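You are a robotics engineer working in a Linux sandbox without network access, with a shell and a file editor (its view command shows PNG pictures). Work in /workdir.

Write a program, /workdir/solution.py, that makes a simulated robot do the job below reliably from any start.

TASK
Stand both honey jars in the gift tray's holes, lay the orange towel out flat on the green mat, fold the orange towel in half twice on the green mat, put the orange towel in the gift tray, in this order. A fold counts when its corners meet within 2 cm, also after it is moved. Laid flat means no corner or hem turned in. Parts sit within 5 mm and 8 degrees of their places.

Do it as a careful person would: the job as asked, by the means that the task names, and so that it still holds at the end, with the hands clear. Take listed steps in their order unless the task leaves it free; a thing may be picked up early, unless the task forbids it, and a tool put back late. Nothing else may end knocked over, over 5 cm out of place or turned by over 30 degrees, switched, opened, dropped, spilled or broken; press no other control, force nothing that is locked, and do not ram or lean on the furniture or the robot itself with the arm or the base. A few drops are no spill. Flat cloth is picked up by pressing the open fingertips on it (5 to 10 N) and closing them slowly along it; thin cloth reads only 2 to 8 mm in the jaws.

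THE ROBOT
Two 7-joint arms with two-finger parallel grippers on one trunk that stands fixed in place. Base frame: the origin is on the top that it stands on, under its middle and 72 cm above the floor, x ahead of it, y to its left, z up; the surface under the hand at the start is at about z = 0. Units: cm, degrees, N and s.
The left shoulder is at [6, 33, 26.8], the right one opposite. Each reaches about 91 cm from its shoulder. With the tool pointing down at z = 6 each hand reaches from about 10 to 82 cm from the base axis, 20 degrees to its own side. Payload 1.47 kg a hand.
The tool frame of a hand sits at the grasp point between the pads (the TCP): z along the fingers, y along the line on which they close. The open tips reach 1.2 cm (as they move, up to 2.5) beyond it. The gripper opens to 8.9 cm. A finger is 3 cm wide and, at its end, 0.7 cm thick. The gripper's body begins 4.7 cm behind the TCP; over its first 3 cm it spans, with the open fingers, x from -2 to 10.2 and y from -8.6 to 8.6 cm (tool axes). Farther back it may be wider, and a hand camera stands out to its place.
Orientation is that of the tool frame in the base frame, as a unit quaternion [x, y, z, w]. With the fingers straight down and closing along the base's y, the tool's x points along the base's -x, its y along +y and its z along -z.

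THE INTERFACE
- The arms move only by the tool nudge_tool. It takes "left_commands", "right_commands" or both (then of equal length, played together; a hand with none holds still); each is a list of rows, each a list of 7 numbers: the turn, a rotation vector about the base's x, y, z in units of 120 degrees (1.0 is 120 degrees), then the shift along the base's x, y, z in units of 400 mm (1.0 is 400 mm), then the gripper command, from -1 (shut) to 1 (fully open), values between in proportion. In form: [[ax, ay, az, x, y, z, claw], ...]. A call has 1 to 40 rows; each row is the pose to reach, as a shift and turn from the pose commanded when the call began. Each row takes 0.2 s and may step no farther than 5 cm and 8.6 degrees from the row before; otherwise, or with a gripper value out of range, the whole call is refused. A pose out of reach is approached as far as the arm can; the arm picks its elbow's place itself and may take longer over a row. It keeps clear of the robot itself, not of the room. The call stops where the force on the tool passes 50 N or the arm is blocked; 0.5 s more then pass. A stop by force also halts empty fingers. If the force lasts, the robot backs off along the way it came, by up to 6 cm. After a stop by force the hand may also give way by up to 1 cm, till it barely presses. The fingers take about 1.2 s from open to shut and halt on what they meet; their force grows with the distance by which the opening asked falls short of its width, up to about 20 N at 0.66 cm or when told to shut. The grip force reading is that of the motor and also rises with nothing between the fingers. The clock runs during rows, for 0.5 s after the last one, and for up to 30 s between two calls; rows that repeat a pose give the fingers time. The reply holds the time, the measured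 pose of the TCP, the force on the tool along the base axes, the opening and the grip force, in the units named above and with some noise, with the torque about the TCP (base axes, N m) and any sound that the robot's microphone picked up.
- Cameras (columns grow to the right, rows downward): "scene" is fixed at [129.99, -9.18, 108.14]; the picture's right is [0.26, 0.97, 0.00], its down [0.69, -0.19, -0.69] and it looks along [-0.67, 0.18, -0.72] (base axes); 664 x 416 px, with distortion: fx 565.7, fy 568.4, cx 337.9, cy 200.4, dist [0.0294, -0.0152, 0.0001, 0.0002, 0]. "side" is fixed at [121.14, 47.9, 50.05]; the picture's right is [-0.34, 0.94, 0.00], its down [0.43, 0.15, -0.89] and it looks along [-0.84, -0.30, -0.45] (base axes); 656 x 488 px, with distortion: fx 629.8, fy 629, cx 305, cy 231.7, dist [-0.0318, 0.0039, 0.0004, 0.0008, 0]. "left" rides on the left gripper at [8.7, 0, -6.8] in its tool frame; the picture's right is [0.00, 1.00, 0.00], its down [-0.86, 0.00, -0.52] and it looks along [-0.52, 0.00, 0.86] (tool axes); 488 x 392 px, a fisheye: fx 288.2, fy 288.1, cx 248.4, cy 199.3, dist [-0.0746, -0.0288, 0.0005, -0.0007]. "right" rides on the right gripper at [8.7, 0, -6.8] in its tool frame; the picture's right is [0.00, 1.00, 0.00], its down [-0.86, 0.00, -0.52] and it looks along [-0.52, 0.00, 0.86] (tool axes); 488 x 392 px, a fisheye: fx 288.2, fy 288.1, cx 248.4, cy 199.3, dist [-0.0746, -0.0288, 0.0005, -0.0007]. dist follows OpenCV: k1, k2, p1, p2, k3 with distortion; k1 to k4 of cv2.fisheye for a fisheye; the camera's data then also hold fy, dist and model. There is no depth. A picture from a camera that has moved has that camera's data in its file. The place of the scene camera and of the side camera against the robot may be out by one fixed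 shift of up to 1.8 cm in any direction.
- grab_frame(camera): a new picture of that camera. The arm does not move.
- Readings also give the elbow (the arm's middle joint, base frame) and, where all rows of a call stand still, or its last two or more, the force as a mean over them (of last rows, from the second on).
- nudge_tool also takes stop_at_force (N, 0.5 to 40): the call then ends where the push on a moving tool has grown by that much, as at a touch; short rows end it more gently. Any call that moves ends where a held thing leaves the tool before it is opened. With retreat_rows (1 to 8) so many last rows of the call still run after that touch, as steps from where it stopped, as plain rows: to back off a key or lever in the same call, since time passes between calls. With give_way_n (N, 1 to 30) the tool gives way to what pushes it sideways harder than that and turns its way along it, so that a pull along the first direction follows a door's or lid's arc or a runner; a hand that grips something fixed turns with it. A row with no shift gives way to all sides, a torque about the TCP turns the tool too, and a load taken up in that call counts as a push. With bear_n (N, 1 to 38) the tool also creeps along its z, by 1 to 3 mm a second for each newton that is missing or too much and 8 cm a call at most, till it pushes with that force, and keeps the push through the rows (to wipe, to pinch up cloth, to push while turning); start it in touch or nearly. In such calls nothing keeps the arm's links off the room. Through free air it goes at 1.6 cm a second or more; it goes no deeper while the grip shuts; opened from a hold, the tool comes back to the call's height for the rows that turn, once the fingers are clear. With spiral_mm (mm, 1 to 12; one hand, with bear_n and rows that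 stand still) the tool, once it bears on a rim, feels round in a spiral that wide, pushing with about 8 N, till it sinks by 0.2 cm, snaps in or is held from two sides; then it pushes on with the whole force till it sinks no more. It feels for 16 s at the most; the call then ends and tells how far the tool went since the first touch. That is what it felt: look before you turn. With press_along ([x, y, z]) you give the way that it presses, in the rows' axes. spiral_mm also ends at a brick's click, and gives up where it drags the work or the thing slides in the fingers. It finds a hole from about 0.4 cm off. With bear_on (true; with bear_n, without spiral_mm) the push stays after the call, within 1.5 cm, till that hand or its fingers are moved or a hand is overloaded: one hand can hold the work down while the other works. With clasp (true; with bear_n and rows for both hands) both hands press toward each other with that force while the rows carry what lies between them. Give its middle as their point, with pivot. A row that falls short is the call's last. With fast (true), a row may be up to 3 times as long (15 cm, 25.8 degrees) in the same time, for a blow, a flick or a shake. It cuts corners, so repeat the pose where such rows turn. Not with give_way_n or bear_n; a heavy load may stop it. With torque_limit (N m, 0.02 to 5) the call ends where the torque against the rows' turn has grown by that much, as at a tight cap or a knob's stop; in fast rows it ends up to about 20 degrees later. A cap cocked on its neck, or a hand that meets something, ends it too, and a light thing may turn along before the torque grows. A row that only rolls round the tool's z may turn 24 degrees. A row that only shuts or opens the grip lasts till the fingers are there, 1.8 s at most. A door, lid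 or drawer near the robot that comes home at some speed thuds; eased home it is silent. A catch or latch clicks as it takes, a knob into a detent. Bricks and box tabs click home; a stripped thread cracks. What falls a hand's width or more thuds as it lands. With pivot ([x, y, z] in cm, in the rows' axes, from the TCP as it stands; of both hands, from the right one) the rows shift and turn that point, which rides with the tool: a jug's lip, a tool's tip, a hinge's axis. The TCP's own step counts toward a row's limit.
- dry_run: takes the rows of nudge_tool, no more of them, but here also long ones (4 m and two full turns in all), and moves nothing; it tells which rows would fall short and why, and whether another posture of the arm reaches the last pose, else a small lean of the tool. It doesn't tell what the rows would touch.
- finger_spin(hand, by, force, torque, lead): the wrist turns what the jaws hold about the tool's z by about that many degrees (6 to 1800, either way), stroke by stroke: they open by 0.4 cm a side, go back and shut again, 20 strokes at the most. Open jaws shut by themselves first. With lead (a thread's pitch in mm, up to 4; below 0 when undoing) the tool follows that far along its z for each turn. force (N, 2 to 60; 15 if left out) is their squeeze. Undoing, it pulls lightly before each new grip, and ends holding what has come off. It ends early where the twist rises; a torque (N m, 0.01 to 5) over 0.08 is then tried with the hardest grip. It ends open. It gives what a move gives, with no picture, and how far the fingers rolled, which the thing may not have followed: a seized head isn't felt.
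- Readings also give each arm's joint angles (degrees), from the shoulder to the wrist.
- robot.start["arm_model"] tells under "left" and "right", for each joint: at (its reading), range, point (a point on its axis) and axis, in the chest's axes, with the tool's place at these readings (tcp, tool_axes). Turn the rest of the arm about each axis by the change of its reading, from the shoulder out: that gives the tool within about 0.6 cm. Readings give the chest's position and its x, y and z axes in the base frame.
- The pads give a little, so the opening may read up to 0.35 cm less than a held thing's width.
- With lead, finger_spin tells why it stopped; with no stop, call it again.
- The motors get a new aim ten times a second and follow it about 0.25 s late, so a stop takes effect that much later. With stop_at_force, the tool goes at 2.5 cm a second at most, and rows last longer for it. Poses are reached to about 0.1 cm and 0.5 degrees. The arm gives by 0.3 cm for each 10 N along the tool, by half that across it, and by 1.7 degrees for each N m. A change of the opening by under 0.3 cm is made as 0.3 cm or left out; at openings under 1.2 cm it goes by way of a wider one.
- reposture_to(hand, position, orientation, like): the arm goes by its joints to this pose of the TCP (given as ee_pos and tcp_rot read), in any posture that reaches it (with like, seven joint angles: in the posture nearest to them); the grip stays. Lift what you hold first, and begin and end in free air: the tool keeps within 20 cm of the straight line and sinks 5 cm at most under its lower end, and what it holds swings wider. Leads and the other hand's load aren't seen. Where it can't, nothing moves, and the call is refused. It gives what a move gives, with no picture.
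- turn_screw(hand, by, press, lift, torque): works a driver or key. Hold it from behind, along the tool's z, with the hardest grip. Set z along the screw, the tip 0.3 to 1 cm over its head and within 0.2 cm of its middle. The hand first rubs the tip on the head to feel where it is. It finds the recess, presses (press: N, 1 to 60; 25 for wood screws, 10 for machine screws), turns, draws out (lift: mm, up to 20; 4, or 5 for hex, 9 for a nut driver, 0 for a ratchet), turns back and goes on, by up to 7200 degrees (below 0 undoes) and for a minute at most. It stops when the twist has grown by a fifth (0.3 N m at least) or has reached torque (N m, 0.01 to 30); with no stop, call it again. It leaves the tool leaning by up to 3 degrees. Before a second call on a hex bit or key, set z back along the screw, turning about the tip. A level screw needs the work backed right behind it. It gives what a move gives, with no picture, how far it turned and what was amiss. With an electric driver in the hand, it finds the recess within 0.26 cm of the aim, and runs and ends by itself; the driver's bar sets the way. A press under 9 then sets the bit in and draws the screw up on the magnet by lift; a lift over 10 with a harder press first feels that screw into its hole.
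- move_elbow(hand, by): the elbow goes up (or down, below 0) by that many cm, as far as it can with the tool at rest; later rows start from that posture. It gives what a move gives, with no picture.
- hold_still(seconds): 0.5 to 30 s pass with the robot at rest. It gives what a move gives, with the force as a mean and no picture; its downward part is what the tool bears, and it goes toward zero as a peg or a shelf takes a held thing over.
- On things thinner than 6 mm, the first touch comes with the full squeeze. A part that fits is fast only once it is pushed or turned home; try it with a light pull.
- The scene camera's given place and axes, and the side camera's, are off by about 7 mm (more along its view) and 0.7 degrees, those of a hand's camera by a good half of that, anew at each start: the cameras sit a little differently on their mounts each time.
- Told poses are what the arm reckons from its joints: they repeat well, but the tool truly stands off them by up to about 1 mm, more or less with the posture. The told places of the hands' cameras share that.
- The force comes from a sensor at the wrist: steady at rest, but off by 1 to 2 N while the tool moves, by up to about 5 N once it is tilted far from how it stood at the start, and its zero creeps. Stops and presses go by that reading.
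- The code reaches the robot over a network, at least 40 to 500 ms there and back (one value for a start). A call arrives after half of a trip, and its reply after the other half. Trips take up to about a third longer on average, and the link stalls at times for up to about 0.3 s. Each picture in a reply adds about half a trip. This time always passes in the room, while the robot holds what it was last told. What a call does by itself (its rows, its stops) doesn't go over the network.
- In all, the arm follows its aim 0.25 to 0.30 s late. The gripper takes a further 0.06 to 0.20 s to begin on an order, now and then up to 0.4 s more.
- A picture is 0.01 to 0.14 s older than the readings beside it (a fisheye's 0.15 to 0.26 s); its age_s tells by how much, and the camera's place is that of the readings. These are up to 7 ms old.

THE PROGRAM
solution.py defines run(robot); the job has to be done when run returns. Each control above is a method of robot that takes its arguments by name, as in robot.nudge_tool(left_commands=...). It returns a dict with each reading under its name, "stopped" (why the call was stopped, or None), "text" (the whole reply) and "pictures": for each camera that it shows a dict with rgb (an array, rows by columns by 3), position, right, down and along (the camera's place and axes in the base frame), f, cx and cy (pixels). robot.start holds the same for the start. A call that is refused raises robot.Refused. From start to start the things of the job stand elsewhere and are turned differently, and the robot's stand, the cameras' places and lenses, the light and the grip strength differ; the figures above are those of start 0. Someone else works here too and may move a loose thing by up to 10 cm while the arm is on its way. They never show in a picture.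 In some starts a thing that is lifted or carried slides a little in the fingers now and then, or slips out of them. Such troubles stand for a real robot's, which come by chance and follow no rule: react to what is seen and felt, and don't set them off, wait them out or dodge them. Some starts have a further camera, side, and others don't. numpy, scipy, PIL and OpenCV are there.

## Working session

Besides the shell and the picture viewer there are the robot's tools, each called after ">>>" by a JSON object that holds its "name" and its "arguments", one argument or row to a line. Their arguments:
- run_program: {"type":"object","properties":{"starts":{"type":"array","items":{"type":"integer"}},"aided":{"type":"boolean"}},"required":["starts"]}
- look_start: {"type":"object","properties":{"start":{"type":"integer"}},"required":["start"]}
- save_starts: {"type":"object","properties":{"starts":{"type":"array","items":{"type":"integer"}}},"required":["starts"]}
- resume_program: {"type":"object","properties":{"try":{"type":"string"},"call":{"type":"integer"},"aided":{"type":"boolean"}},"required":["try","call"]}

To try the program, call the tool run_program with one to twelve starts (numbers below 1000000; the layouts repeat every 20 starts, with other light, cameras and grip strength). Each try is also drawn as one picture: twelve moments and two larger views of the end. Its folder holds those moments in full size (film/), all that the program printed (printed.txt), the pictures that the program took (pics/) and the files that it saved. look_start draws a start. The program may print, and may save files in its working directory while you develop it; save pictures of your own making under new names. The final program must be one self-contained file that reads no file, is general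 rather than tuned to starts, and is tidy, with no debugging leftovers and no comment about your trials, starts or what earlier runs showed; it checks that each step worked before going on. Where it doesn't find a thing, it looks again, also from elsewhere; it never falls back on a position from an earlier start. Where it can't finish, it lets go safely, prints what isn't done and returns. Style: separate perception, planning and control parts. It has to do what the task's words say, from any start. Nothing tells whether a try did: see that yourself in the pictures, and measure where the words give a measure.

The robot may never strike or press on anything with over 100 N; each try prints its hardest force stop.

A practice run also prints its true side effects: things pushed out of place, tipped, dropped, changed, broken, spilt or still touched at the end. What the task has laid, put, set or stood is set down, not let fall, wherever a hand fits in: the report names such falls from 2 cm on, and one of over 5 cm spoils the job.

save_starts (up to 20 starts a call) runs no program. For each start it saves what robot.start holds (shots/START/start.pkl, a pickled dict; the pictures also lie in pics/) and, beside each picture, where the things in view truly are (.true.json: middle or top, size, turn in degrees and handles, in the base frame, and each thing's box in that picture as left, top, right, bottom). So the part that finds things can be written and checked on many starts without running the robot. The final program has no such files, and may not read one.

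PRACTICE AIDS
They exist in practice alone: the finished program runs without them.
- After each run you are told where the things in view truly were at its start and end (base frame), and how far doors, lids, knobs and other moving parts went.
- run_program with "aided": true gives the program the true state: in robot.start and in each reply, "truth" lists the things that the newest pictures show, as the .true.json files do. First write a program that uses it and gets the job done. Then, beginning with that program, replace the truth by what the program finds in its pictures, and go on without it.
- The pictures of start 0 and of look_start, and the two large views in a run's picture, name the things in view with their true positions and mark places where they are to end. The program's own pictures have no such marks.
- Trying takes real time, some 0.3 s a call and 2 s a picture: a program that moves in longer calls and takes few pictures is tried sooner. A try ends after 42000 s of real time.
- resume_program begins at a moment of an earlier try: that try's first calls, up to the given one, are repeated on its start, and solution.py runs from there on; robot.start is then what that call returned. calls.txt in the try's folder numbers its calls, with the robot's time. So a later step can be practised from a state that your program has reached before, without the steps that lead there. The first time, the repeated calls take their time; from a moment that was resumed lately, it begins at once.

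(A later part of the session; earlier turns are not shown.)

```bash
cd /workdir && cat src/d_control.py
```

```text
# ------------------------------------------------------------------ control

class Arms:
    """Moves the two hands along straight lines between poses and keeps the newest readings."""

    def __init__(self, robot):
        self.robot = robot
        self.readings = dict(robot.start)
        self.aim = {}
        for hand in HANDS:
            self.aim[hand] = pose((0, 0), 0, gap=FULL_GAP)
            self.adopt_measured(hand)

    def at(self, hand):
        return np.array(self.readings[hand + '_ee_pos'], float)

    def turned(self, hand):
        return Rotation.from_quat(self.readings[hand + '_tcp_rot'])

    def tips(self, hand):
        return self.at(hand) + self.turned(hand).apply([0, 0, 2.5])

    def span(self):
        return np.linalg.norm(self.tips('left') - self.tips('right'))

    def width(self, hand):
        return self.readings[hand + '_grip_width']

    def call(self, control, **arguments):
        try:
            reply = getattr(self.robot, control)(**arguments)
        except self.robot.Refused as refusal:
            raise Setback(f'{control} was refused: {refusal}')
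        self.readings.update(reply)
        return reply

    def adopt_measured(self, hand):
        self.aim[hand] = pose_of(self.at(hand), self.turned(hand), self.aim[hand][3], self.aim[hand][6])

    def commands(self, paths):
        rows = {}
        for hand, poses in paths.items():
            back = self.turned(hand).inv()
            rows[hand + '_commands'] = [
                [*((orientation(p) * back).as_rotvec(degrees=True) / 120).tolist(),
                 *((p[:3] - self.at(hand)) / 40).tolist(),
                 float(np.clip(2 * p[6] / FULL_GAP - 1, -1, 1))] for p in poses]
        return rows

    def interpolate(self, ways, step, turn):
        """Cuts the ways, lists of poses of equal length for each hand, into rows that keep in step."""
        paths = {hand: [] for hand in ways}
        last = {hand: changed(self.aim[hand], xy=self.at(hand)[:2], z=self.at(hand)[2]) for hand in ways}
        for stops in zip(*ways.values()):
            stops = dict(zip(ways, stops))
            legs = [stops[hand] - last[hand] for hand in ways]
            count = int(np.ceil(max(max(np.linalg.norm(d[:3]) / step, (abs(d[3]) + np.linalg.norm(d[4:6])) / turn, 1)
                                    for d in legs)))
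            for hand, d in zip(ways, legs):
                paths[hand] += [last[hand] + d * k / count for k in range(1, count + 1)]
            last = stops
        return paths

    def follow(self, ways, step=4.5, turn=7., **options):
        """Moves through the ways and returns why the move was stopped, or None."""
        paths = self.interpolate(ways, step, turn)
        count = len(next(iter(paths.values())))
        for first in range(0, count, 40):
            part = {hand: poses[first:first + 40] for hand, poses in paths.items()}
            stopped = self.call('nudge_tool', **self.commands(part), **options)['stopped']
            for hand, poses in part.items():
                self.aim[hand] = poses[-1].copy()
            if stopped or 'bear_n' in options or any(self.is_off(hand) for hand in part):
                for hand in part:
                    self.adopt_measured(hand)
                return stopped or (None if 'bear_n' in options else 'fell short')
        return None

    def is_off(self, hand):
        twist = (orientation(self.aim[hand]) * self.turned(hand).inv()).magnitude()
        return np.linalg.norm(self.aim[hand][:3] - self.at(hand)) > 1.5 or np.degrees(twist) > 3

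    def can_follow(self, ways):
        return 'fall short' not in self.robot.dry_run(**self.commands(self.interpolate(ways, 60., 60.)))['text']

    def reposture(self, hand, goal):
        """Goes to the pose with the elbow straight up and the wrist in the middle of its range."""
        azimuth, mirror = bearing(goal[:2] - SHOULDER[hand]), np.sign(SHOULDER[hand][1])
        like = [-mirror * azimuth, -15., 0., 110., 0., 75., mirror * (goal[3] - azimuth - 180.)]
        self.call('reposture_to', hand=hand, position=goal[:3].tolist(),
                  orientation=orientation(goal).as_quat().tolist(), like=np.array(like).tolist())
        self.aim[hand] = changed(goal, gap=self.aim[hand][6])
        self.adopt_measured(hand)

    def contortion(self, hand):
        """How awkwardly the arm stands: over 1 with the elbow far out to one side or the wrist flipped over."""
        wrist = self.at(hand) - self.turned(hand).apply([0, 0, WRIST_TO_TOOL])
        aside = (self.readings[hand + '_elbow'][:2] - SHOULDER[hand]) @ normal(unit(wrist[:2] - SHOULDER[hand]))
        return max(abs(aside) / 24., abs(self.readings[hand + '_joint angles'][4]) / 125.)


class Hands(Arms):
    """What the hands can do with jars and cloth. A skill that doesn't work raises Setback."""

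    def move(self, ways, **options):
        stopped = self.follow(ways, **options)
        if stopped:
            raise Setback(stopped)

    def travel(self, goals, height=16.):
        """Takes empty hands to their goals over everything that stands on the table."""
        def ways():
            return {hand: way_round(hand, self.aim[hand], goal, height) + [goal] for hand, goal in goals.items()}

        if max(map(self.contortion, goals)) > 1. or self.follow(ways()):
            self.rest(list(goals))
            self.move(ways())

    def rest(self, hands):
        """Takes empty hands aside and there, well apart, brings their arms out of any awkward posture."""
        stuck = self.follow({hand: way_round(hand, self.aim[hand], parked(hand), 18.) for hand in hands})
        if stuck:
            for hand in sorted(hands, key=lambda hand: np.linalg.norm(self.at(hand) - parked(hand)[:3])) * 2:
                out = self.at(hand)[:2] - SHOULDER[hand]
                xy = SHOULDER[hand] + unit(out) * np.clip(np.linalg.norm(out), 28., 34.)
                self.follow({hand: [changed(self.aim[hand], z=max(self.at(hand)[2], 14.))]})
                self.follow({hand: [changed(self.aim[hand], xy=xy, z=24.)]})
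                self.follow({hand: way_round(hand, self.aim[hand], parked(hand), 18.)})
        for hand in hands:
            if (stuck or self.contortion(hand) > .4) and self.at(hand)[2] > 18. and self.span() > 42.:
                with suppress(Setback):
                    self.reposture(hand, parked(hand))

    def picture(self, hand, goal, **others):
        self.travel({hand: goal, **others})
        return self.snapshot(hand)

    def snapshot(self, hand):
        return self.call('grab_frame', camera=hand)['pictures'][hand]

    def set_gap(self, hands, gap):
        self.follow({hand: [changed(self.aim[hand], gap=gap)] * 2 for hand in hands})

    def lower(self, hand, goal, force):
        """Goes to the goal unless the hand touches something first, and tells whether it did."""
        return self.follow({hand: [goal]}, step=.5, stop_at_force=force) is not None

    def let_go(self, hands, gap=4.):
        self.set_gap(hands, gap)
        up = {hand: [raised(self.aim[hand], 6.)] for hand in hands}
        if self.follow(up):
            self.follow(up)

    def take_jar(self, hand, grip):
        self.travel({hand: raised(grip, 5.3)}, 12.)
        if self.lower(hand, grip, 5.):
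            raise Setback('the fingers met something beside the jar')
        self.set_gap([hand], 0.)
        if abs(self.width(hand) - 2 * JAR_RADIUS) > .5:
            raise Setback('the jar is not in the fingers')

    def seat_jar(self, hand, seated):
        """Lowers the held jar into a hole, feeling for it if the jar lands on the rim."""
        self.lower(hand, raised(seated, -.6), 4.)
        if 1.4 < self.at(hand)[2] - seated[2] < 2.8:
            self.follow({hand: [self.aim[hand]] * 3}, bear_n=8., spiral_mm=5., press_along=[0, 0, -1])
        if self.at(hand)[2] > seated[2] + 1.6:
            raise Setback('the jar did not go into the hole')

    def reach_down(self, poses):
        self.travel({hand: raised(p, 5.) for hand, p in poses.items()}, 12.)
        self.move({hand: [raised(p, .45)] for hand, p in poses.items()}, step=2.)

    def rise(self, hands, by=6.):
        self.move({hand: [raised(self.aim[hand], by)] for hand in hands}, step=by / 3)

    def pinch(self, grips, force=7., gathered=1.3):
        self.reach_down(grips)
        self.gather(grips, gathered, force)

    def gather(self, hands, gathered, force):
        """Presses the open fingertips on the cloth, gathers a ridge between them, shuts on it and lifts it a little."""
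        self.follow({hand: [changed(self.aim[hand], gap=gap) for gap in np.linspace(self.aim[hand][6], gathered, 7)]
                     for hand in hands}, bear_n=force, press_along=[0, 0, -1])
        self.set_gap(hands, 0.)
        self.rise(hands, 2.)
        self.check_held(hands)

    def press_open(self, hand, start, end):
        """Bears on the cloth with both fingertips and parts them."""
        self.reach_down({hand: start})
        self.follow({hand: [raised(p, .45) for p in [start] * 3 + list(np.linspace(start, end, 9))]},
                    bear_n=7.5, press_along=[0, 0, -1])
        self.rise([hand], 4.)

    def pin(self, hand):
        """Holds the cloth under the fingertips down till that hand is moved again."""
        self.follow({hand: [self.aim[hand]] * 2}, bear_n=8., bear_on=True, press_along=[0, 0, -1])

    def stroke(self, ways, force=4.):
        """Bears on the cloth under the fingertips, takes it along the ways and lifts off."""
        self.follow({hand: [self.aim[hand]] + [raised(p, .3) for p in way] for hand, way in ways.items()},
                    step=.8, turn=5., bear_n=force, press_along=[0, 0, -1])
        self.rise(ways)

    def holds(self, hand):
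        return self.aim[hand][6] < .5 and self.width(hand) >= ONE_LAYER

    def check_held(self, hands):
        if not all(self.holds(hand) for hand in hands):
            raise Setback('the fingers are empty')

    def put_back(self, hands):
        """Lowers the hands till they or what they hold touch down, and lets go."""
        self.follow({hand: [changed(self.aim[hand], z=3.1)] for hand in hands}, step=1., stop_at_force=4.)
        self.let_go(hands, max(4., *(self.width(hand) + 2.2 for hand in hands)))

    def carry(self, ways, step=3.):
        self.move(ways, step=step)
        self.check_held(ways)

    def stretch(self, middle, height, widest):
        """Draws the hands apart till the cloth between them is taut, and returns their distance."""
        if not self.follow(in_turn(both_hands(middle, widest, height)), step=.5, stop_at_force=2.5):
            raise Setback('the towel did not come taut')
        self.check_held(HANDS)
        return self.span() - .5
```

```bash
cd /workdir && cat src/e_job.py
```

```text
# ------------------------------------------------------------------ the job

class Job:
    def __init__(self, robot):
        self.hands = Hands(robot)
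        self.mounts = {hand: np.zeros(6) for hand in HANDS}
        self.mat = self.brink = self.tray = self.hem_phase = None

    # Looking

    def look(self, hand, goal, **others):
        return View(self.hands.picture(hand, goal, **others), self.mounts[hand])

    def search(self, what, lookouts, find):
        """Looks from one place after another till find makes the thing out."""
        for xy, height in lookouts:
            hand = nearest_hand(np.array(xy))
            other = HANDS[hand == 'left']
            found = find(self.look(hand, watching(xy, height), **{other: parked(other)}))
            if found is not None:
                return found
        raise Setback(f'{what} is nowhere to be seen')

    def survey(self):
        """Finds the mat, and by its straight sides how the hand cameras truly sit."""
        self.hands.reposture('right', pose((35, -30), 30))
        self.hands.reposture('left', pose((38, 22), 32))
        mat = self.search('the mat', [((40, 12), 46), ((40, -20), 46), ((40, 40), 46)], rough_mat)
        over = np.array([max(mat.middle[0], 32.), mat.middle[1]])
        pictures = [('left', self.hands.picture('left', watching(over, height, yaw, 31.), right=parked('right')))
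                    for height, yaw in ((44, 100), (46, 180), (38, 260))]
        mat = Rectangle.around(np.concatenate([mat_points(View(picture)) for _, picture in pictures]))
        pictures += [('right', self.hands.picture('right', watching(over - [0, 8], 42, yaw, 25.), left=parked('left')))
                     for yaw in (200, 265)]
        self.mat, self.mounts = fit_mat(pictures, mat)
        self.brink = find_brink(View(pictures[0][1], self.mounts['left']), self.mat)

    def beside_mat(self, x, y):
        return np.array([max(self.mat.middle[0] + x, 30.), self.mat.middle[1] + y])

    def locate_tray(self):
        lookouts = [(self.beside_mat(x, y), 44) for x, y in ((4, 37), (12, 30), (-4, 42), (4, -37))]
        self.tray = self.search('the tray', lookouts, find_tray)

    def loose_jars(self, hand, seated):
        """Where jars stand beside the tray; if there are none, one that has fallen is stood there first."""
        def find(view):
            lids = [lid for lid in find_lids(view, view.origin[:2], 32.)
                    if self.tray.outside(view.on_level(view.pixels(np.r_[lid, JAR_HEIGHT]), HOLE_RIM)) > -1.
                    and self.tray.outside(lid) > 1. and clear_of_robot(lid) > 0]
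            righted = (self.right_jar(hand, near, 5., seated) for near in ([] if lids else find_stray_jars(view, seated)))
            return lids or next(([jar] for jar in righted if jar is not None), None)

        lookouts = [(self.beside_mat(x, y), 40) for x, y in ((2, 14), (4, 42), (8, -5), (-8, 0), (0, -20), (-12, 55))]
        return self.search('a jar', lookouts, find)

    def silhouette(self, xy, height=46., hand='left', z=.3, **others):
        return towel_on_mat(self.look(hand, watching(xy, height), **others), self.mat, self.brink, z)

    def measure(self, expected, z=.3):
        """Looks at the towel where it should lie as that rectangle; returns its silhouette and true rectangle."""
        cloth = self.silhouette(expected.middle, min(max(expected.size) + 6., 46.), z=z, right=parked('right'))
        return cloth, cloth.rectangle(expected.size)

    def locate_heap(self):
        lookouts = [(self.beside_mat(x, y), 44) for x, y in ((5, -22), (5, 5), (15, -35), (-5, -40))]
        return self.search('the towel', lookouts, lambda view: find_heap(view, self.mat, self.tray))

    # The jars

    def stand_jars(self):
        self.locate_tray()
        hand = nearest_hand(self.tray.middle)
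        holes = sorted(HOLES, key=lambda hole: np.linalg.norm(self.tray.place(*hole) - SHOULDER[hand]))
        if np.linalg.norm(lean_to_reach(hand, self.tray.place(*holes[0]))) < 5:
            holes.reverse()
        for count, hole in enumerate(holes):
            self.fill_hole(hand, hole, holes[:count])

    def fill_hole(self, hand, hole, filled):
        for _ in range(7):
            place, seated = self.tray.place(*hole), [self.tray.place(*other) for other in filled]
            view = self.look(hand, fingertips(hand, place, 17., easy_yaw(hand, place), FULL_GAP))
            if any(np.linalg.norm(lid - place) < 1. for lid in find_lids(view, place, 5., JAR_HEIGHT + TRAY_FLOOR)):
                return
            try:
                place = find_hole(view, place)
                if place is None:
                    raise Setback('the hole is not where it was')
                self.move_jar(hand, place, seated)
            except Setback:
                self.free_hands()
                self.locate_tray()
                with suppress(Setback):
                    self.right_jar(hand, self.tray.place(*np.mean(HOLES, axis=0)), 9., seated)
                self.free_hands()
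        raise Setback('a jar does not stand in its hole')

    def move_jar(self, hand, hole, seated):
        jars = sorted(self.loose_jars(hand, seated), key=lambda jar: np.linalg.norm(jar - hole))
        others = jars[1:] + seated
        for take, put in jar_grips(hand, jars[0], hole, others)[:12]:
            if self.hands.can_follow({hand: way_round(hand, self.hands.aim[hand], take, 16.)
                                      + way_round(hand, take, put, 16.)}):
                break
        else:
            raise Setback('the jar is out of reach')
        view = self.look(hand, changed(take, z=19., gap=FULL_GAP))
        lids = [lid for lid in find_lids(view, jars[0], 14.) if all(np.linalg.norm(lid - other) > 2. for other in others)]
        if not lids:
            self.right_jar(hand, jars[0], 9., others)
        lids = [lid for lid in lids if np.linalg.norm(lid - jars[0]) < 2.]
        if not lids:
            raise Setback('the jar is not where it was')
        take = changed(take, xy=lids[0])
        self.hands.take_jar(hand, take)
        take, put = changed(take, gap=0.), changed(put, gap=0.)
        way = way_round(hand, take, raised(put, 5.), JAR_GRIP + TRAY_RIM + 2.)
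        if any(distance_to_way(way, other) < 8.2 for other in others):
            way = way_round(hand, take, raised(put, 5.), JAR_GRIP + JAR_HEIGHT + 3.)
        self.hands.carry({hand: way})
        try:
            self.hands.seat_jar(hand, put)
        except Setback:
            self.hands.carry({hand: way_round(hand, self.hands.aim[hand], raised(take, 3.), 18.)})
            raise
        self.hands.let_go([hand], JAR_GAP - .3)

    def right_jar(self, hand, near, reach, seated):
        """Stands the jar that has fallen near that place on the mat and returns where; None if there is no jar."""
        hands, spot = self.hands, SHOULDER[hand] + 46. * unit(self.mat.middle + [13., -15.] - SHOULDER[hand])
        obstacles = np.r_[tray_rims(self.tray), jar_walls(seated)]
        for _ in range(6):
            over = SHOULDER[hand] + unit(near - SHOULDER[hand]) * np.clip(np.linalg.norm(near - SHOULDER[hand]), 19., 62.)
            views = [self.look(hand, fingertips(hand, over, 20., easy_yaw(hand, over) + off, FULL_GAP)) for off in (-90, 0, 90)]
            jar = fit_jar(views, near, reach, seated)
            if jar is None:
                return None
            middle, axis = jar
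            if axis[2] > .95 and np.linalg.norm(middle[:2] - spot) < 6.:
                return middle[:2]
            for take, put in rightings(hand, middle, axis, spot, obstacles):
                if hands.can_follow({hand: way_round(hand, hands.aim[hand], take, 16.)}):
                    hands.take_jar(hand, take)
                    hands.carry({hand: way_round(hand, hands.aim[hand], put, 17. if self.tray.outside(near) < 9. else 8.)})
                    hands.put_back([hand])
                    hands.rest([hand])
                    near, reach = spot, 7.
                    break
            else:
                start, end = freeing(hand, middle, axis, spot, obstacles)
                hands.reach_down({hand: raised(start, .5)})
                hands.stroke({hand: [end]}, 3.)
                near, reach = end[:2], 7.
        raise Setback('a jar lies on its side')

    # Spreading the towel

    def insist(self, hands, pinch):
        """Calls pinch, with the number of the try, till it doesn't fail."""
        for count in range(2):
            try:
                return pinch(count)
            except Setback:
                self.hands.put_back([hand for hand in hands if self.hands.at(hand)[2] < 8.] or hands)
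        return pinch(2)

    def take_tip(self, hand, over, direction, **others):
        """Pinches the corner that sticks out farthest in that direction."""
        def pinch(count):
            tip = self.silhouette(over, 36., hand, **others).tip(direction)
            self.hands.pinch({hand: tip_grip(hand, *tip, 4.2 + count)})

        self.insist([hand], pinch)

    def lane(self):
        """The x along which the towel is trailed, well away from the table's edge."""
        return min(self.brink - 19., 36.)

    def trail(self, hand):
        """Trails the towel, held anywhere, over the mat; the left hand takes the corner that comes last."""
        x, y = self.lane(), self.mat.middle[1]
        side, first, clear = (1, y + 22., 42.) if hand == 'left' else (-1, y - 33., 24.)
        top = pose((x, first), 42.)
        self.hands.carry({hand: [changed(self.hands.aim[hand], z=clear), top, top, top, pose((x, first - 2 * side), 39.),
                                 pose((x, first - 42 * side), 21.), pose((x, first - 49 * side), 4.)]})
        self.hands.let_go([hand], 6.)
        self.take_tip('left', (max(x, 31.), y + 5. * side - 5.), heading(90 * side), right=parked('right'))

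    def take_heap(self, hand, heap):
        """Pinches the towel anywhere."""
        grip, other = fingertips(hand, heap, .3, 180., 7.), HANDS[hand == 'left']
        self.hands.travel({other: parked(other), hand: raised(grip, 7.)})
        self.hands.lower(hand, grip, 4.)
        self.hands.gather([hand], 2., 5.)

    def take_corner(self):
        """Gets a corner of the towel into the left hand."""
        if not any(map(self.hands.holds, HANDS)):
            heap = self.locate_heap()
            if self.mat.outside(heap) < -6.:
                self.take_tip('left', (max(heap[0], 32.), heap[1]), heading(-55.), right=parked('right'))
            else:
                self.take_heap('left' if heap[1] > self.mat.middle[1] else 'right', heap)
        if self.hands.holds('right'):
            self.trail('right')

    def take_diagonal(self, middle):
        """From one corner in the left hand to opposite corners in both; returns their distance."""
        hands, x = self.hands, self.lane() - 1.
        top, over = fingertips('left', (x, -2.), 53., lean=25. * heading(-50)), (max(x + 1., 31.), 8.)
        for _ in range(4):
            hands.carry({'left': [changed(hands.aim['left'], z=max(hands.aim['left'][2], 24.)), top, top, top,
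                                  raised(top, -2.), pose((x + 1., 32), 37.), pose((x + 1., 37), 29.)]})
            tail = None
            with suppress(Setback):
                tail = self.silhouette(over, 36., 'right').tip(heading(-90))[0]
            if tail is None or tail[1] > 18.:
                hands.travel({'right': parked('right')})
                self.trail('left')
                continue
            self.take_tip('right', over, heading(-90))
            hands.carry(in_turn(both_hands(middle, 30., 30.)))
            span = hands.stretch(middle, 30., 55.)
            if span > TOWEL_LENGTH - 2.:
                return span
            self.keep_towel_in('right')
            self.trail('right')
        raise Setback('the hands do not get opposite corners')

    def take_long_hem(self):
        """From any heap to both hands holding the ends of a long hem; returns their distance."""
        hands, near = self.hands, min(self.brink - 24., 25.)
        y = self.mat.middle[1] + near - 29.
        start, end = np.array([min(self.brink - 4., 53.), y]), np.array([near, y])
        self.take_corner()
        span = self.take_diagonal(start)
        self.lay(start, end, span, 25.)
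        hands.carry(in_turn(*[both_hands(end, span - 3., 7.)] * 2))
        view = View(hands.snapshot('right'), self.mounts['right'])
        hand, side = ('left', 1) if stripe_bearing(view, end + [3.5, 14. - span / 2]) > 0 else ('right', -1)
        hands.carry(in_turn(both_hands(end, span, .8)))
        hands.let_go([hand])
        self.take_tip(hand, (min(start[0] - 7., 44.), y + 8. * side), heading(25 * side))

        middle = np.array([30., self.mat.middle[1] - 1.])
        hands.carry(in_turn(both_hands(middle, 26., 34.)))
        span = hands.stretch(middle, 34., 45.)
        if span < TOWEL_WIDTH - 1.:
            raise Setback('the hands do not hold a long hem')
        return span

    def lay(self, start, end, span, hanging):
        first, *stations = laying_down(start, end, span, hanging)
        self.hands.carry(in_turn(first, first))
        self.hands.carry(in_turn(*stations), step=2.5)

    def spread(self):
        """Lays the towel flat and returns its rectangle.

        The held hem is let go just beyond the table's edge, where its creases fall open, and then drawn back.
        One hand or the other has the towel all that time.
        """
        place, hands = spreading_place(self.mat), self.hands
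        end = np.array([self.brink + 2.5, max(place.middle[1], self.mat.middle[1] - 2.)])
        span = self.take_long_hem()
        self.lay(np.array([max(end[0] - TOWEL_WIDTH - 9., 19.), end[1]]), end, span, TOWEL_WIDTH - 1.)
        hands.let_go(['left'])
        cloth = self.silhouette((self.brink - 16., end[1] + 3.), 42.)
        seen = cloth.rectangle(place.size)
        if abs(seen.size[1] - TOWEL_LENGTH) > 6. or cloth.outline[:, 0].min() > self.brink - 17.:
            raise Setback('the towel did not open out')

        sheet = replace(seen, middle=seen.place((TOWEL_WIDTH - seen.size[0]) / 2, 0.), size=place.size)
        spots = {'left': (-13., 9.), 'right': (-13., -16.)} if place.turn else {'left': (-12.5, 16.), 'right': (-12.5, -16.)}
        hands.reach_down({'left': fingertips('left', sheet.place(*spots['left']))})
        hands.pin('left')
        hands.let_go(['right'])
        hands.reach_down({'right': fingertips('right', sheet.place(*spots['right']))})
        hands.stroke({hand: [fingertips(hand, place.place(*spot))] for hand, spot in spots.items()})
        return self.smooth_corners(place)

    def smooth_corners(self, sheet):
        """Strokes out the corners that are bent or turned in, and returns the flat towel's rectangle."""
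        for tolerance in (.55, .8, None):
            cloth, sheet = self.measure(replace(sheet, size=np.array([TOWEL_WIDTH, TOWEL_LENGTH])))
            bent = [corner for corner in sheet.corners()
                    if tolerance and cloth.missing(corner) > tolerance and clear_of_robot(corner) > 6.]
            if not bent or cloth.flaw(sheet) > 7. or sheet.size[1] < TOWEL_LENGTH - 2.5:
                break
            for corner in bent:
                self.smooth_corner(sheet, corner)
        if cloth.flaw(sheet) > 1. or np.abs(sheet.size - [TOWEL_WIDTH, TOWEL_LENGTH]).max() > .9:
            raise Setback('the towel does not lie flat')
        self.hem_phase = sum(cloth.stripe_phase(sheet.place(-sheet.size[0] / 2, y), sheet.axes()[0]) for y in (-8., 0., 8.))
        return sheet

    def smooth_corner(self, sheet, corner):
        """One hand holds the long hem down while the other strokes along it and out over the corner."""
        end, side = np.sign(sheet.local(corner))
        hand, other = HANDS[::int(side)]

        def on_hem(which, inside):
            return fingertips(which, corner - np.array([1.4 * end, inside * side]) @ sheet.axes(), 0., 180. + sheet.turn)

        self.hands.reach_down({hand: on_hem(hand, 9.), other: on_hem(other, 31.)})
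        self.hands.pin(other)
        self.hands.stroke({hand: [on_hem(hand, -1.5)]}, 3.)
        self.hands.rise([other])

    # Folding

    def lift_middle(self, sheet, doubled):
        """Pinches both ends of the sheet's middle line; tells whether all layers come up, and evenly."""
        hands, (gap, force) = self.hands, (5., 11.) if doubled else (4., 7.)
        try:
            hands.pinch(both_hands(sheet.middle, sheet.size[0] - 2.8, 0., sheet.turn, 180. + sheet.turn, gap=gap), force)
            hands.rise(HANDS, 3.)
            even = not doubled or is_even(
                [towel_on_mat(View(hands.snapshot(hand), self.mounts[hand]), self.mat, self.brink).sides(sheet, end)
                 for hand, end in zip(HANDS, (-1, 1))], sheet)
        except Setback:
            return False
        return even and all((2.6 if doubled and hand == 'right' else 1.5) * ONE_LAYER < hands.width(hand) < .8 for hand in HANDS)

    def smooth_middle(self, sheet):
        """Draws a ridge along the sheet's middle line flat again, and returns the sheet's new rectangle."""
        for x in (sheet.size[0] / 2 - 3., max(3. - sheet.size[0] / 2, 22. - sheet.middle[0])):
            start, end = (both_hands(sheet.place(x, 0.), span, 0., sheet.turn - 90., sheet.turn + 180., gap=1.5) for span in (20., 27.))
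            self.hands.reach_down(start)
            self.hands.stroke(in_turn(end), 3.)
        cloth, smoothed = self.measure(sheet)
        if cloth.flaw(smoothed) > 1.4 or np.abs(smoothed.size - sheet.size).max() > 1.2:
            raise Setback('the towel is out of shape')
        return smoothed

    def fold(self, sheet, doubled):
        """Folds the sheet in half along its own x and returns the new rectangle, whose crease faces the robot."""
        hands, size = self.hands, np.array([sheet.size[1] / 2, sheet.size[0]])
        for _ in range(5):
            if self.lift_middle(sheet, doubled):
                break
            hands.put_back(HANDS)
            sheet = self.smooth_middle(sheet)
        else:
            raise Setback('the towel does not come up evenly')
        crease = np.array([min(self.brink - 4., 56.) - size[0], max(self.mat.corners()[:, 1].min() + size[1] / 2 + 2.5, 0.)])
        hands.carry(in_turn(*combing(sheet, hands.span(), self.brink, crease, 35 if doubled else 20)), step=2.2)
        hands.set_gap(HANDS, 3.)
        hands.move({hand: [changed(hands.aim[hand], shift=(-3., 0., 0.), lean=hands.aim[hand][4:6] - [7., 0.])] for hand in HANDS}, step=1.5)
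        hands.rise(HANDS)
        hands.rest(HANDS)
        cloth, folded = self.measure(Rectangle(crease + [size[0] / 2, 0.], 0., size), z=.6)
        if not is_neat(cloth, folded, size):
            raise Setback('the corners of the fold do not meet')
        return folded

    def press_out(self, hand, packet, height):
        for start, end in pressing_out(hand, packet, height):
            self.hands.press_open(hand, start, end)

    def check_packet(self, cloth, packet):
        if not is_neat(cloth, packet, PACKET_SIZE) or np.max([cloth.shortfall(packet, end, self.hem_phase) for end in (-1, 1)]) > 1.55:
            raise Setback('the corners of the folds do not meet')

    def fold_twice(self, sheet):
        """Returns the packet's rectangle; its spine is on its own plus y side and its corners are at its minus x end."""
        folded = self.fold(self.fold(sheet, doubled=False), doubled=True)
        self.press_out('right', folded.crosswise(), .5)
        turned = Rectangle(np.array([np.clip(self.mat.middle[0] + 5., 30., 39.), self.mat.middle[1] - 7.]), 0., PACKET_SIZE)
        self.hands.travel({'right': parked('right')})
        self.slide_packet(folded.crosswise(), replace(turned, turn=-6.), .3)
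        cloth, packet = self.measure(turned, z=.6)
        self.check_packet(cloth, packet)
        return packet

    # Packing

    def take_spine(self, packet):
        """The right hand holds the packet's spine up, so that the left can clamp all layers flat at its middle."""
        hands, (pleat, held_up) = self.hands, raising_spine(packet)
        hands.travel({'left': raised(clamping_spine(packet, held_up[:3])[0], 8.) + [0, 6, 0, 0, 0, 0, 0]})
        hands.pinch({'right': pleat}, 6., 1.8)
        hands.carry({'right': [held_up]}, step=2.)
        way = clamping_spine(packet, hands.tips('right'))
        hands.move({'left': way}, step=2.5)
        hands.carry({'left': [changed(way[-1], gap=gap) for gap in (3., 1.5, 0., 0.)]})
        along, outward = packet.axes()
        hands.move({'right': [changed(held_up, shift=(*2. * along, -1.))]})
        hands.set_gap(['right'], 4.)
        hands.move({'right': [changed(hands.aim['right'], shift=(*(x * along + y * outward), z))
                              for x, y, z in ((2., -4., 5.), (2., -20., 12.))]})

    def measure_in_tray(self, compartment):
        cloth = towel_in_tray(self.look('left', watching(compartment.place(2., 0.), 31.)), compartment)
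        return cloth, cloth.rectangle(PACKET_SIZE)

    def pack(self, packet):
        """Draws the packet into the tray by its spine, and there smooths it and slides it to the middle."""
        self.locate_tray()
        compartment = compartment_of(self.tray)
        self.take_spine(self.measure(packet, z=.6)[1])
        self.hands.carry({'left': over_the_rim(self.hands.tips('left')[:2], compartment)}, step=2.)
        self.hands.let_go(['left'], 3.)
        for count in range(4):
            cloth, packet = self.measure_in_tray(compartment)
            askew = compartment.turn - packet.turn
            if np.abs(packet.size - PACKET_SIZE).max() > 2.5 or count == 3:
                break
            if count == 0:
                self.press_out('left', packet, TRAY_FLOOR + .5)
            elif np.linalg.norm(packet.middle - compartment.middle) < .35 and abs(askew) < 4.5:
                break
            self.slide_packet(packet, replace(compartment, turn=compartment.turn + np.clip(askew, -4., 4.)), TRAY_FLOOR + .3)
        self.check_packet(cloth, packet)

    def slide_packet(self, start, goal, height):
        """Moves the packet with the open fingers on its middle; they close along the rectangles' own x."""
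        first, last = (fingertips('left', place.middle, height, place.turn + 90., 7.8) for place in (start, goal))
        self.hands.reach_down({'left': first})
        self.hands.stroke({'left': [last]})

    # After a setback

    def bring_down(self, holding):
        """Takes the held towel over the mat and lowers it till it lies there."""
        hands = self.hands
        shift = [self.lane(), self.mat.middle[1] - 6.] - np.mean([hands.tips(hand)[:2] for hand in holding], axis=0)
        hands.follow({hand: [raised(hands.aim[hand], max(16. - hands.at(hand)[2], 0.))]
                      + [fingertips(hand, hands.tips(hand)[:2] + shift, z, hands.aim[hand][3])
                         for z in (max(hands.tips(hand)[2], 14.), 6.)] for hand in holding}, step=3.)

    def keep_towel_in(self, hand):
        """Leaves the towel in that hand, or else in the other, and takes the free hand out of the way."""
        hands = self.hands
        if all(map(hands.holds, HANDS)):
            self.bring_down(HANDS)
        free = [HANDS[hand == 'left']] if hands.holds(hand) else [each for each in HANDS if not hands.holds(each)]
        hands.let_go(free, 6.)
        hands.rest(free)

    def free_hands(self):
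        """Sets down whatever the hands hold and takes them aside."""
        hands = self.hands
        hands.call('hold_still', seconds=1.)
        holding = [hand for hand in HANDS if hands.holds(hand)]
        if holding and max(map(hands.width, holding)) < 3.:
            self.bring_down(holding)
        if holding:
            hands.put_back(holding)
        for hand in HANDS:
            if hands.at(hand)[2] < 16.:
                hands.let_go([hand], max(hands.width(hand), JAR_GAP))
        hands.rest(HANDS)

    def recover(self, keep_hold):
        """Gets ready to spread the towel anew; a corner that is still held saves looking for one."""
        if keep_hold:
            with suppress(Setback):
                return self.keep_towel_in('left')
        self.free_hands()

    def fold_and_pack(self):
        """Goes through all steps of the towel, and from the beginning again where one does not come out well."""
        for attempt in range(ATTEMPTS):
            began = self.hands.readings['time']
            try:
                return self.pack(self.fold_twice(self.spread()))
            except Setback:
                if attempt == ATTEMPTS - 1:
                    raise
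                self.recover(keep_hold=self.hands.readings['time'] - began > 30.)


def run(robot):
    job = Job(robot)
    steps = [(job.survey, 'find the mat'), (job.stand_jars, 'stand both jars in the holes'),
             (job.fold_and_pack, 'lay the towel flat, fold it twice and put it in the tray')]
    try:
        while steps:
            steps[0][0]()
            steps.pop(0)
    except Setback as setback:
        print(f'Not done, because {setback}:', '; '.join(name for _, name in steps))
    with suppress(Setback):
        job.free_hands()
```

```bash
cd /workdir && cat dev/trace.py dev/x4.py dev/s.py dev/build.sh dev/ed.py
```

```text
# ---- development tracing
import functools, os, time, traceback
LOG=open('log.txt','w'); DEPTH=[0]; CUR={}
np.set_printoptions(precision=1,suppress=True,linewidth=250)
def log(*a): print('%6.1f'%CUR['A'].readings['time'],' '*DEPTH[0],*a,file=LOG,flush=True)
def things():
    T=CUR['A'].readings.get('truth') or []
    return T['things'] if isinstance(T,dict) else T
def tw():
    t=[t for t in things() if 'towel' in t['name']]
    return t[0] if t else None
def tws():
    t=tw()
    if not t: return ''
    c=np.array(t['own_corners']); d=lambda i,j:round(float(np.linalg.norm(c[i]-c[j])),1)
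    return 'C%s o%.2f top%.1f d%s'%(str(c.tolist()).replace(' ',''),t['lies_open'],t['top_z'],str([d(0,1),d(1,2),d(2,3),d(3,0),d(0,2),d(1,3)]).replace(' ',''))
def hs():
    L=CUR['A'].readings
    return ' '.join('%s%s w%.2f'%(h[0],str(np.round(L[h+'_ee_pos'],1).tolist()).replace(' ',''),L[h+'_grip_width']) for h in HANDS)
def fmt(r):
    if isinstance(r,Rectangle): return 'R(%s %.1f %s %.1f)'%(r.middle,r.turn,r.size,r.skew)
    if isinstance(r,(float,np.floating)): return '%.2f'%r
    if isinstance(r,(tuple,list)): return ' '.join(fmt(x) for x in r)
    if isinstance(r,np.ndarray): return str(r)
    return '' if r is None or not isinstance(r,(str,int,bool,np.bool_)) else str(r)
def trace(cls,name,state=True):
    f=getattr(cls,name)
    @functools.wraps(f)
    def g(*a,**k):
        DEPTH[0]+=1
        try: r=f(*a,**k)
        except Setback as e:
            DEPTH[0]-=1
            if not getattr(e,'told',0): log('!!',name,str(e)[:200],hs(),tws()); e.told=1
            raise
        DEPTH[0]-=1
        log(name,fmt(r),*((hs(),tws()) if state else ()))
        return r
    setattr(cls,name,g)
_init=Arms.__init__
def init(s,robot): CUR['A']=s; CUR['n']=0; _init(s,robot)
Arms.__init__=init
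_follow=Arms.follow
def follow(s,ways,*a,**k):
    r=_follow(s,ways,*a,**k)
    if r and 'stop_at_force' not in k: log('   stop:',r[:110],hs(),'goal',*[w[-1] for w in ways.values()],*[np.round(s.readings[h+'_joint angles']).astype(int) for h in ways])
    return r
Arms.follow=follow
for n in ('gather','stretch','let_go','stroke','press_open','take_jar','seat_jar'): trace(Hands,n)
for n in ('rectangle','flaw','sides','shortfall'): trace(Silhouette,n,False)
trace(Silhouette,'tip')
for n in ('survey','locate_tray','locate_heap','loose_jars','fill_hole','move_jar','take_long_hem','trail','smooth_corner','smooth_middle','right_jar'): trace(Job,n,False)
for n in ('spread','lift_middle','fold','pack','take_spine','fold_twice','keep_towel_in','free_hands'): trace(Job,n)
import json
DATA=open('data.jsonl','w')
def rec(tag,**k):
    t=tw(); A=CUR['A']
    d=dict(tag=tag,t=A.readings['time'],cycle=CUR.get('cycle'),C=t and t['own_corners'],open=t and t['lies_open'],top=t and t['top_z'],
           tips={h:np.round(A.tips(h),2).tolist() for h in HANDS},w={h:A.width(h) for h in HANDS},**k)
    print(json.dumps(d,default=lambda o:[*np.round(o.middle,2),round(o.turn,2),*np.round(o.size,2),round(o.skew,2)] if isinstance(o,Rectangle) else np.round(o,3).tolist()),file=DATA,flush=True)
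def after(cls,name,fn):
    f=getattr(cls,name)
    def g(*a,**k):
        r=f(*a,**k); fn(r,*a,**k); return r
    setattr(cls,name,g)
after(Hands,'gather',lambda r,*a,**k: rec('gather'))
after(Hands,'carry',lambda r,*a,**k: rec('carry'))
after(Silhouette,'rectangle',lambda r,s,size: rec('rect',R=r,flaw=Silhouette.flaw.__wrapped__(s,r),size=size,miss=[s.missing(c) for c in r.corners()],pic=CUR.get('pic')))
for n in ('spread','fold','pack'): after(Job,n,lambda r,*a,n=n,**k: rec(n,R=r))
_sb=stripe_bearing
def stripe_bearing(*a): r=_sb(*a); log('stripes','%.0f'%r); return r
after(Job,'survey',lambda r,J: log('brink',J.brink-J.mat.middle[0]))
def jars(): return [t for t in things() if 'jar' in t['name']]
S=int(os.getcwd().split('start')[-1]) if 'start' in os.getcwd() else 0
after(Silhouette,'sides',lambda r,s,sheet,end: rec('sides',sides=r,R=sheet,end=end,pic=CUR.get('pic')))
after(Job,'lift_middle',lambda r,*a: rec('lift',ok=bool(r)))
import pickle
KEEP='/workdir/keep/'+os.path.basename(os.getcwd())
_jinit=Job.__init__
def jinit(s,r): CUR['J']=s; os.makedirs(KEEP,exist_ok=True); _jinit(s,r)
Job.__init__=jinit
def keep(r,H,hand):
    J=CUR.get('J')
    if not J or J.mat is None: return
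    CUR['pic']=n='%s/%06.1f'%(KEEP,H.readings['time']); cv2.imwrite(n+'.jpg',r['rgb'][:,:,::-1],[1,97,cv2.IMWRITE_JPEG_SAMPLING_FACTOR,cv2.IMWRITE_JPEG_SAMPLING_FACTOR_444])
    pickle.dump(dict(cam={k:v for k,v in r.items() if k!='rgb'},hand=hand,mounts=J.mounts,mat=vars(J.mat),tray=J.tray and vars(J.tray),brink=J.brink,aim=H.aim,call=CUR['n'],truth=things()),open(n+'.pkl','wb'))
after(Hands,'snapshot',keep)
after(Arms,'call',lambda *a,**k: CUR.update(n=CUR['n']+1))
_run=run
def run(robot):
    try: _run(robot)
    except Exception: traceback.print_exc(file=LOG); LOG.flush(); raise
    log('END',hs(),tws(),'cpu',round(time.process_time()))

_rep=Arms.reposture
def rep(s,h,g): log('reposture',h,np.round(s.readings[h+'_joint angles']).astype(int)); _rep(s,h,g)
Arms.reposture=rep
_fj=fit_jar
def fit_jar(v,*a):
    r=_fj(v,*a)
    if len(v)>1: log('lying',fmt(r),[(t['centre'],t['tilt']) for t in jars() if np.linalg.norm(a[0]-t['centre'][:2])<12])
    return r
LIMIT=450
_recover=Job.recover
def recover(s,**k):
    if s.hands.readings['time']>LIMIT: raise Setback('dev limit')
    CUR['cycle']=CUR.get('cycle',0)+1; _recover(s,**k); log('note |')
Job.recover=recover
"""compact digest of the logs of a run: s.py 031 [start...]"""
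import re,sys,glob,json,numpy as np
fs=sorted(glob.glob(f'/workdir/runs/{sys.argv[1]}_start*/log.txt'),key=lambda f:int(f.split('start')[-1].split('/')[0]))
for f in fs:
    s=f.split('start')[-1].split('/')[0]
    if sys.argv[2:] and s not in sys.argv[2:]: continue
    out=[]; R=[json.loads(l) for l in open(f.replace('log.txt','data.jsonl'))]; rects=iter([r for r in R if r['tag']=='rect'])
    for l in open(f):
        w=l.split()
        if len(w)<2: continue
        m=re.search(r'C(\[\[.*?\]\]) o([\d.]+) top([-\d.]+)',l); C=np.array(json.loads(m.group(1))) if m else None
        H={h:(np.array(json.loads(p)),float(x)) for h,p,x in re.findall(r'([lr])(\[[-\d.,]+\]) w(-?[\d.]+)',l)}
        k=w[1]; at='@'+w[0].split('.')[0]
        if k=='note': out.append(' '.join(w[2:]).replace('|','\n   '))
        if k=='tip' and C is not None:
            tip=np.array(re.findall(r'-?\d+\.?\d*',l.split('tip')[1])[:2],float); t='t%.0f'%np.linalg.norm(C[:,:2]-tip,axis=1).min()
            if not out or not re.fullmatch(r't\d+',out[-1]): out.append(t)
        if k in('gather','scoop'): out.append(('w' if k=='gather' else 'scoop')+'/'.join('%d'%(100*h[1]+.5) for h in H.values() if h[0][2]<7.5 and h[1]<3))
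        if k=='stretch': out.append('S%.0f'%float(w[2]))
        if k=='sides': out.append('<'+','.join(re.findall(r'-?\d+\.?\d*',l.split('sides')[1]))+'>')
        if k=='lift_middle' and w[2]!='True': out.append('UNEVEN'+at)
        if k=='rectangle':
            r=next(rects); t=''
            if r['C']:
                c=np.array(r['C']); d=lambda i,j:np.linalg.norm(c[i]-c[j]); a=np.prod(r['size'])
                t=' o%.2f'%r['open'] if a>1000 else ' F1=%.1f,%.1f'%(d(1,2),d(0,3)) if a>500 else ' F2=%.1f'%max(d(i,j) for i in range(4) for j in range(4))
            out.append('[%.1fx%.1f f%.1f%s%s]'%(*r['R'][3:5],r['flaw'],t,at))
        if k=='!!': out.append('!!'+w[2]+':'+' '.join(l.split(w[2],1)[1].split(' l[')[0].split(';')[0].split()[-4:])+at)
        if k=='stop:' and 'left the tool' not in l: out.append('stop('+' '.join(l.split(' l[')[0].split(';')[0].split()[-3:])+')'+at)
        if k in('trail','smooth_corner','keep_towel_in'): out.append({'trail':'tr','smooth_corner':'iron','keep_towel_in':'keep'}[k])
        if k=='reposture' and float(w[0])>20: out.append('R'+w[2][0])
        if k in('spread','pack','right_jar'): out.append(k.upper())
        if k=='END': out.append('END'+at+('' if C is None else ' %.1f z%.0f'%(max(np.linalg.norm(a-b) for a in C for b in C),C[:,2].min())))
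        if 'Error' in l or 'Setback:' in l: out.append(l.strip()[:150])
    print(s+':',*out)
#!/bin/bash
# usage: build.sh [dev files...]
cd /workdir; cat src/[a-e]_*.py "$@" > solution.py; python3 -m pyflakes solution.py 2>/dev/null; python3 -c "import solution"
def sub(path,old,new,cnt=1):
    s=open(path).read(); assert s.count(old)>=1,(path,old[:60]); open(path,'w').write(s.replace(old,new,cnt))
def cut(path,a,b,new):
    s=open(path).read(); i=s.index(a); j=s.index(b,i) if b else len(s); open(path,'w').write(s[:i]+new+s[j:])
A,B,C,D,E='src/a_head.py','src/b_perception.py','src/c_planning.py','src/d_control.py','src/e_job.py'
```

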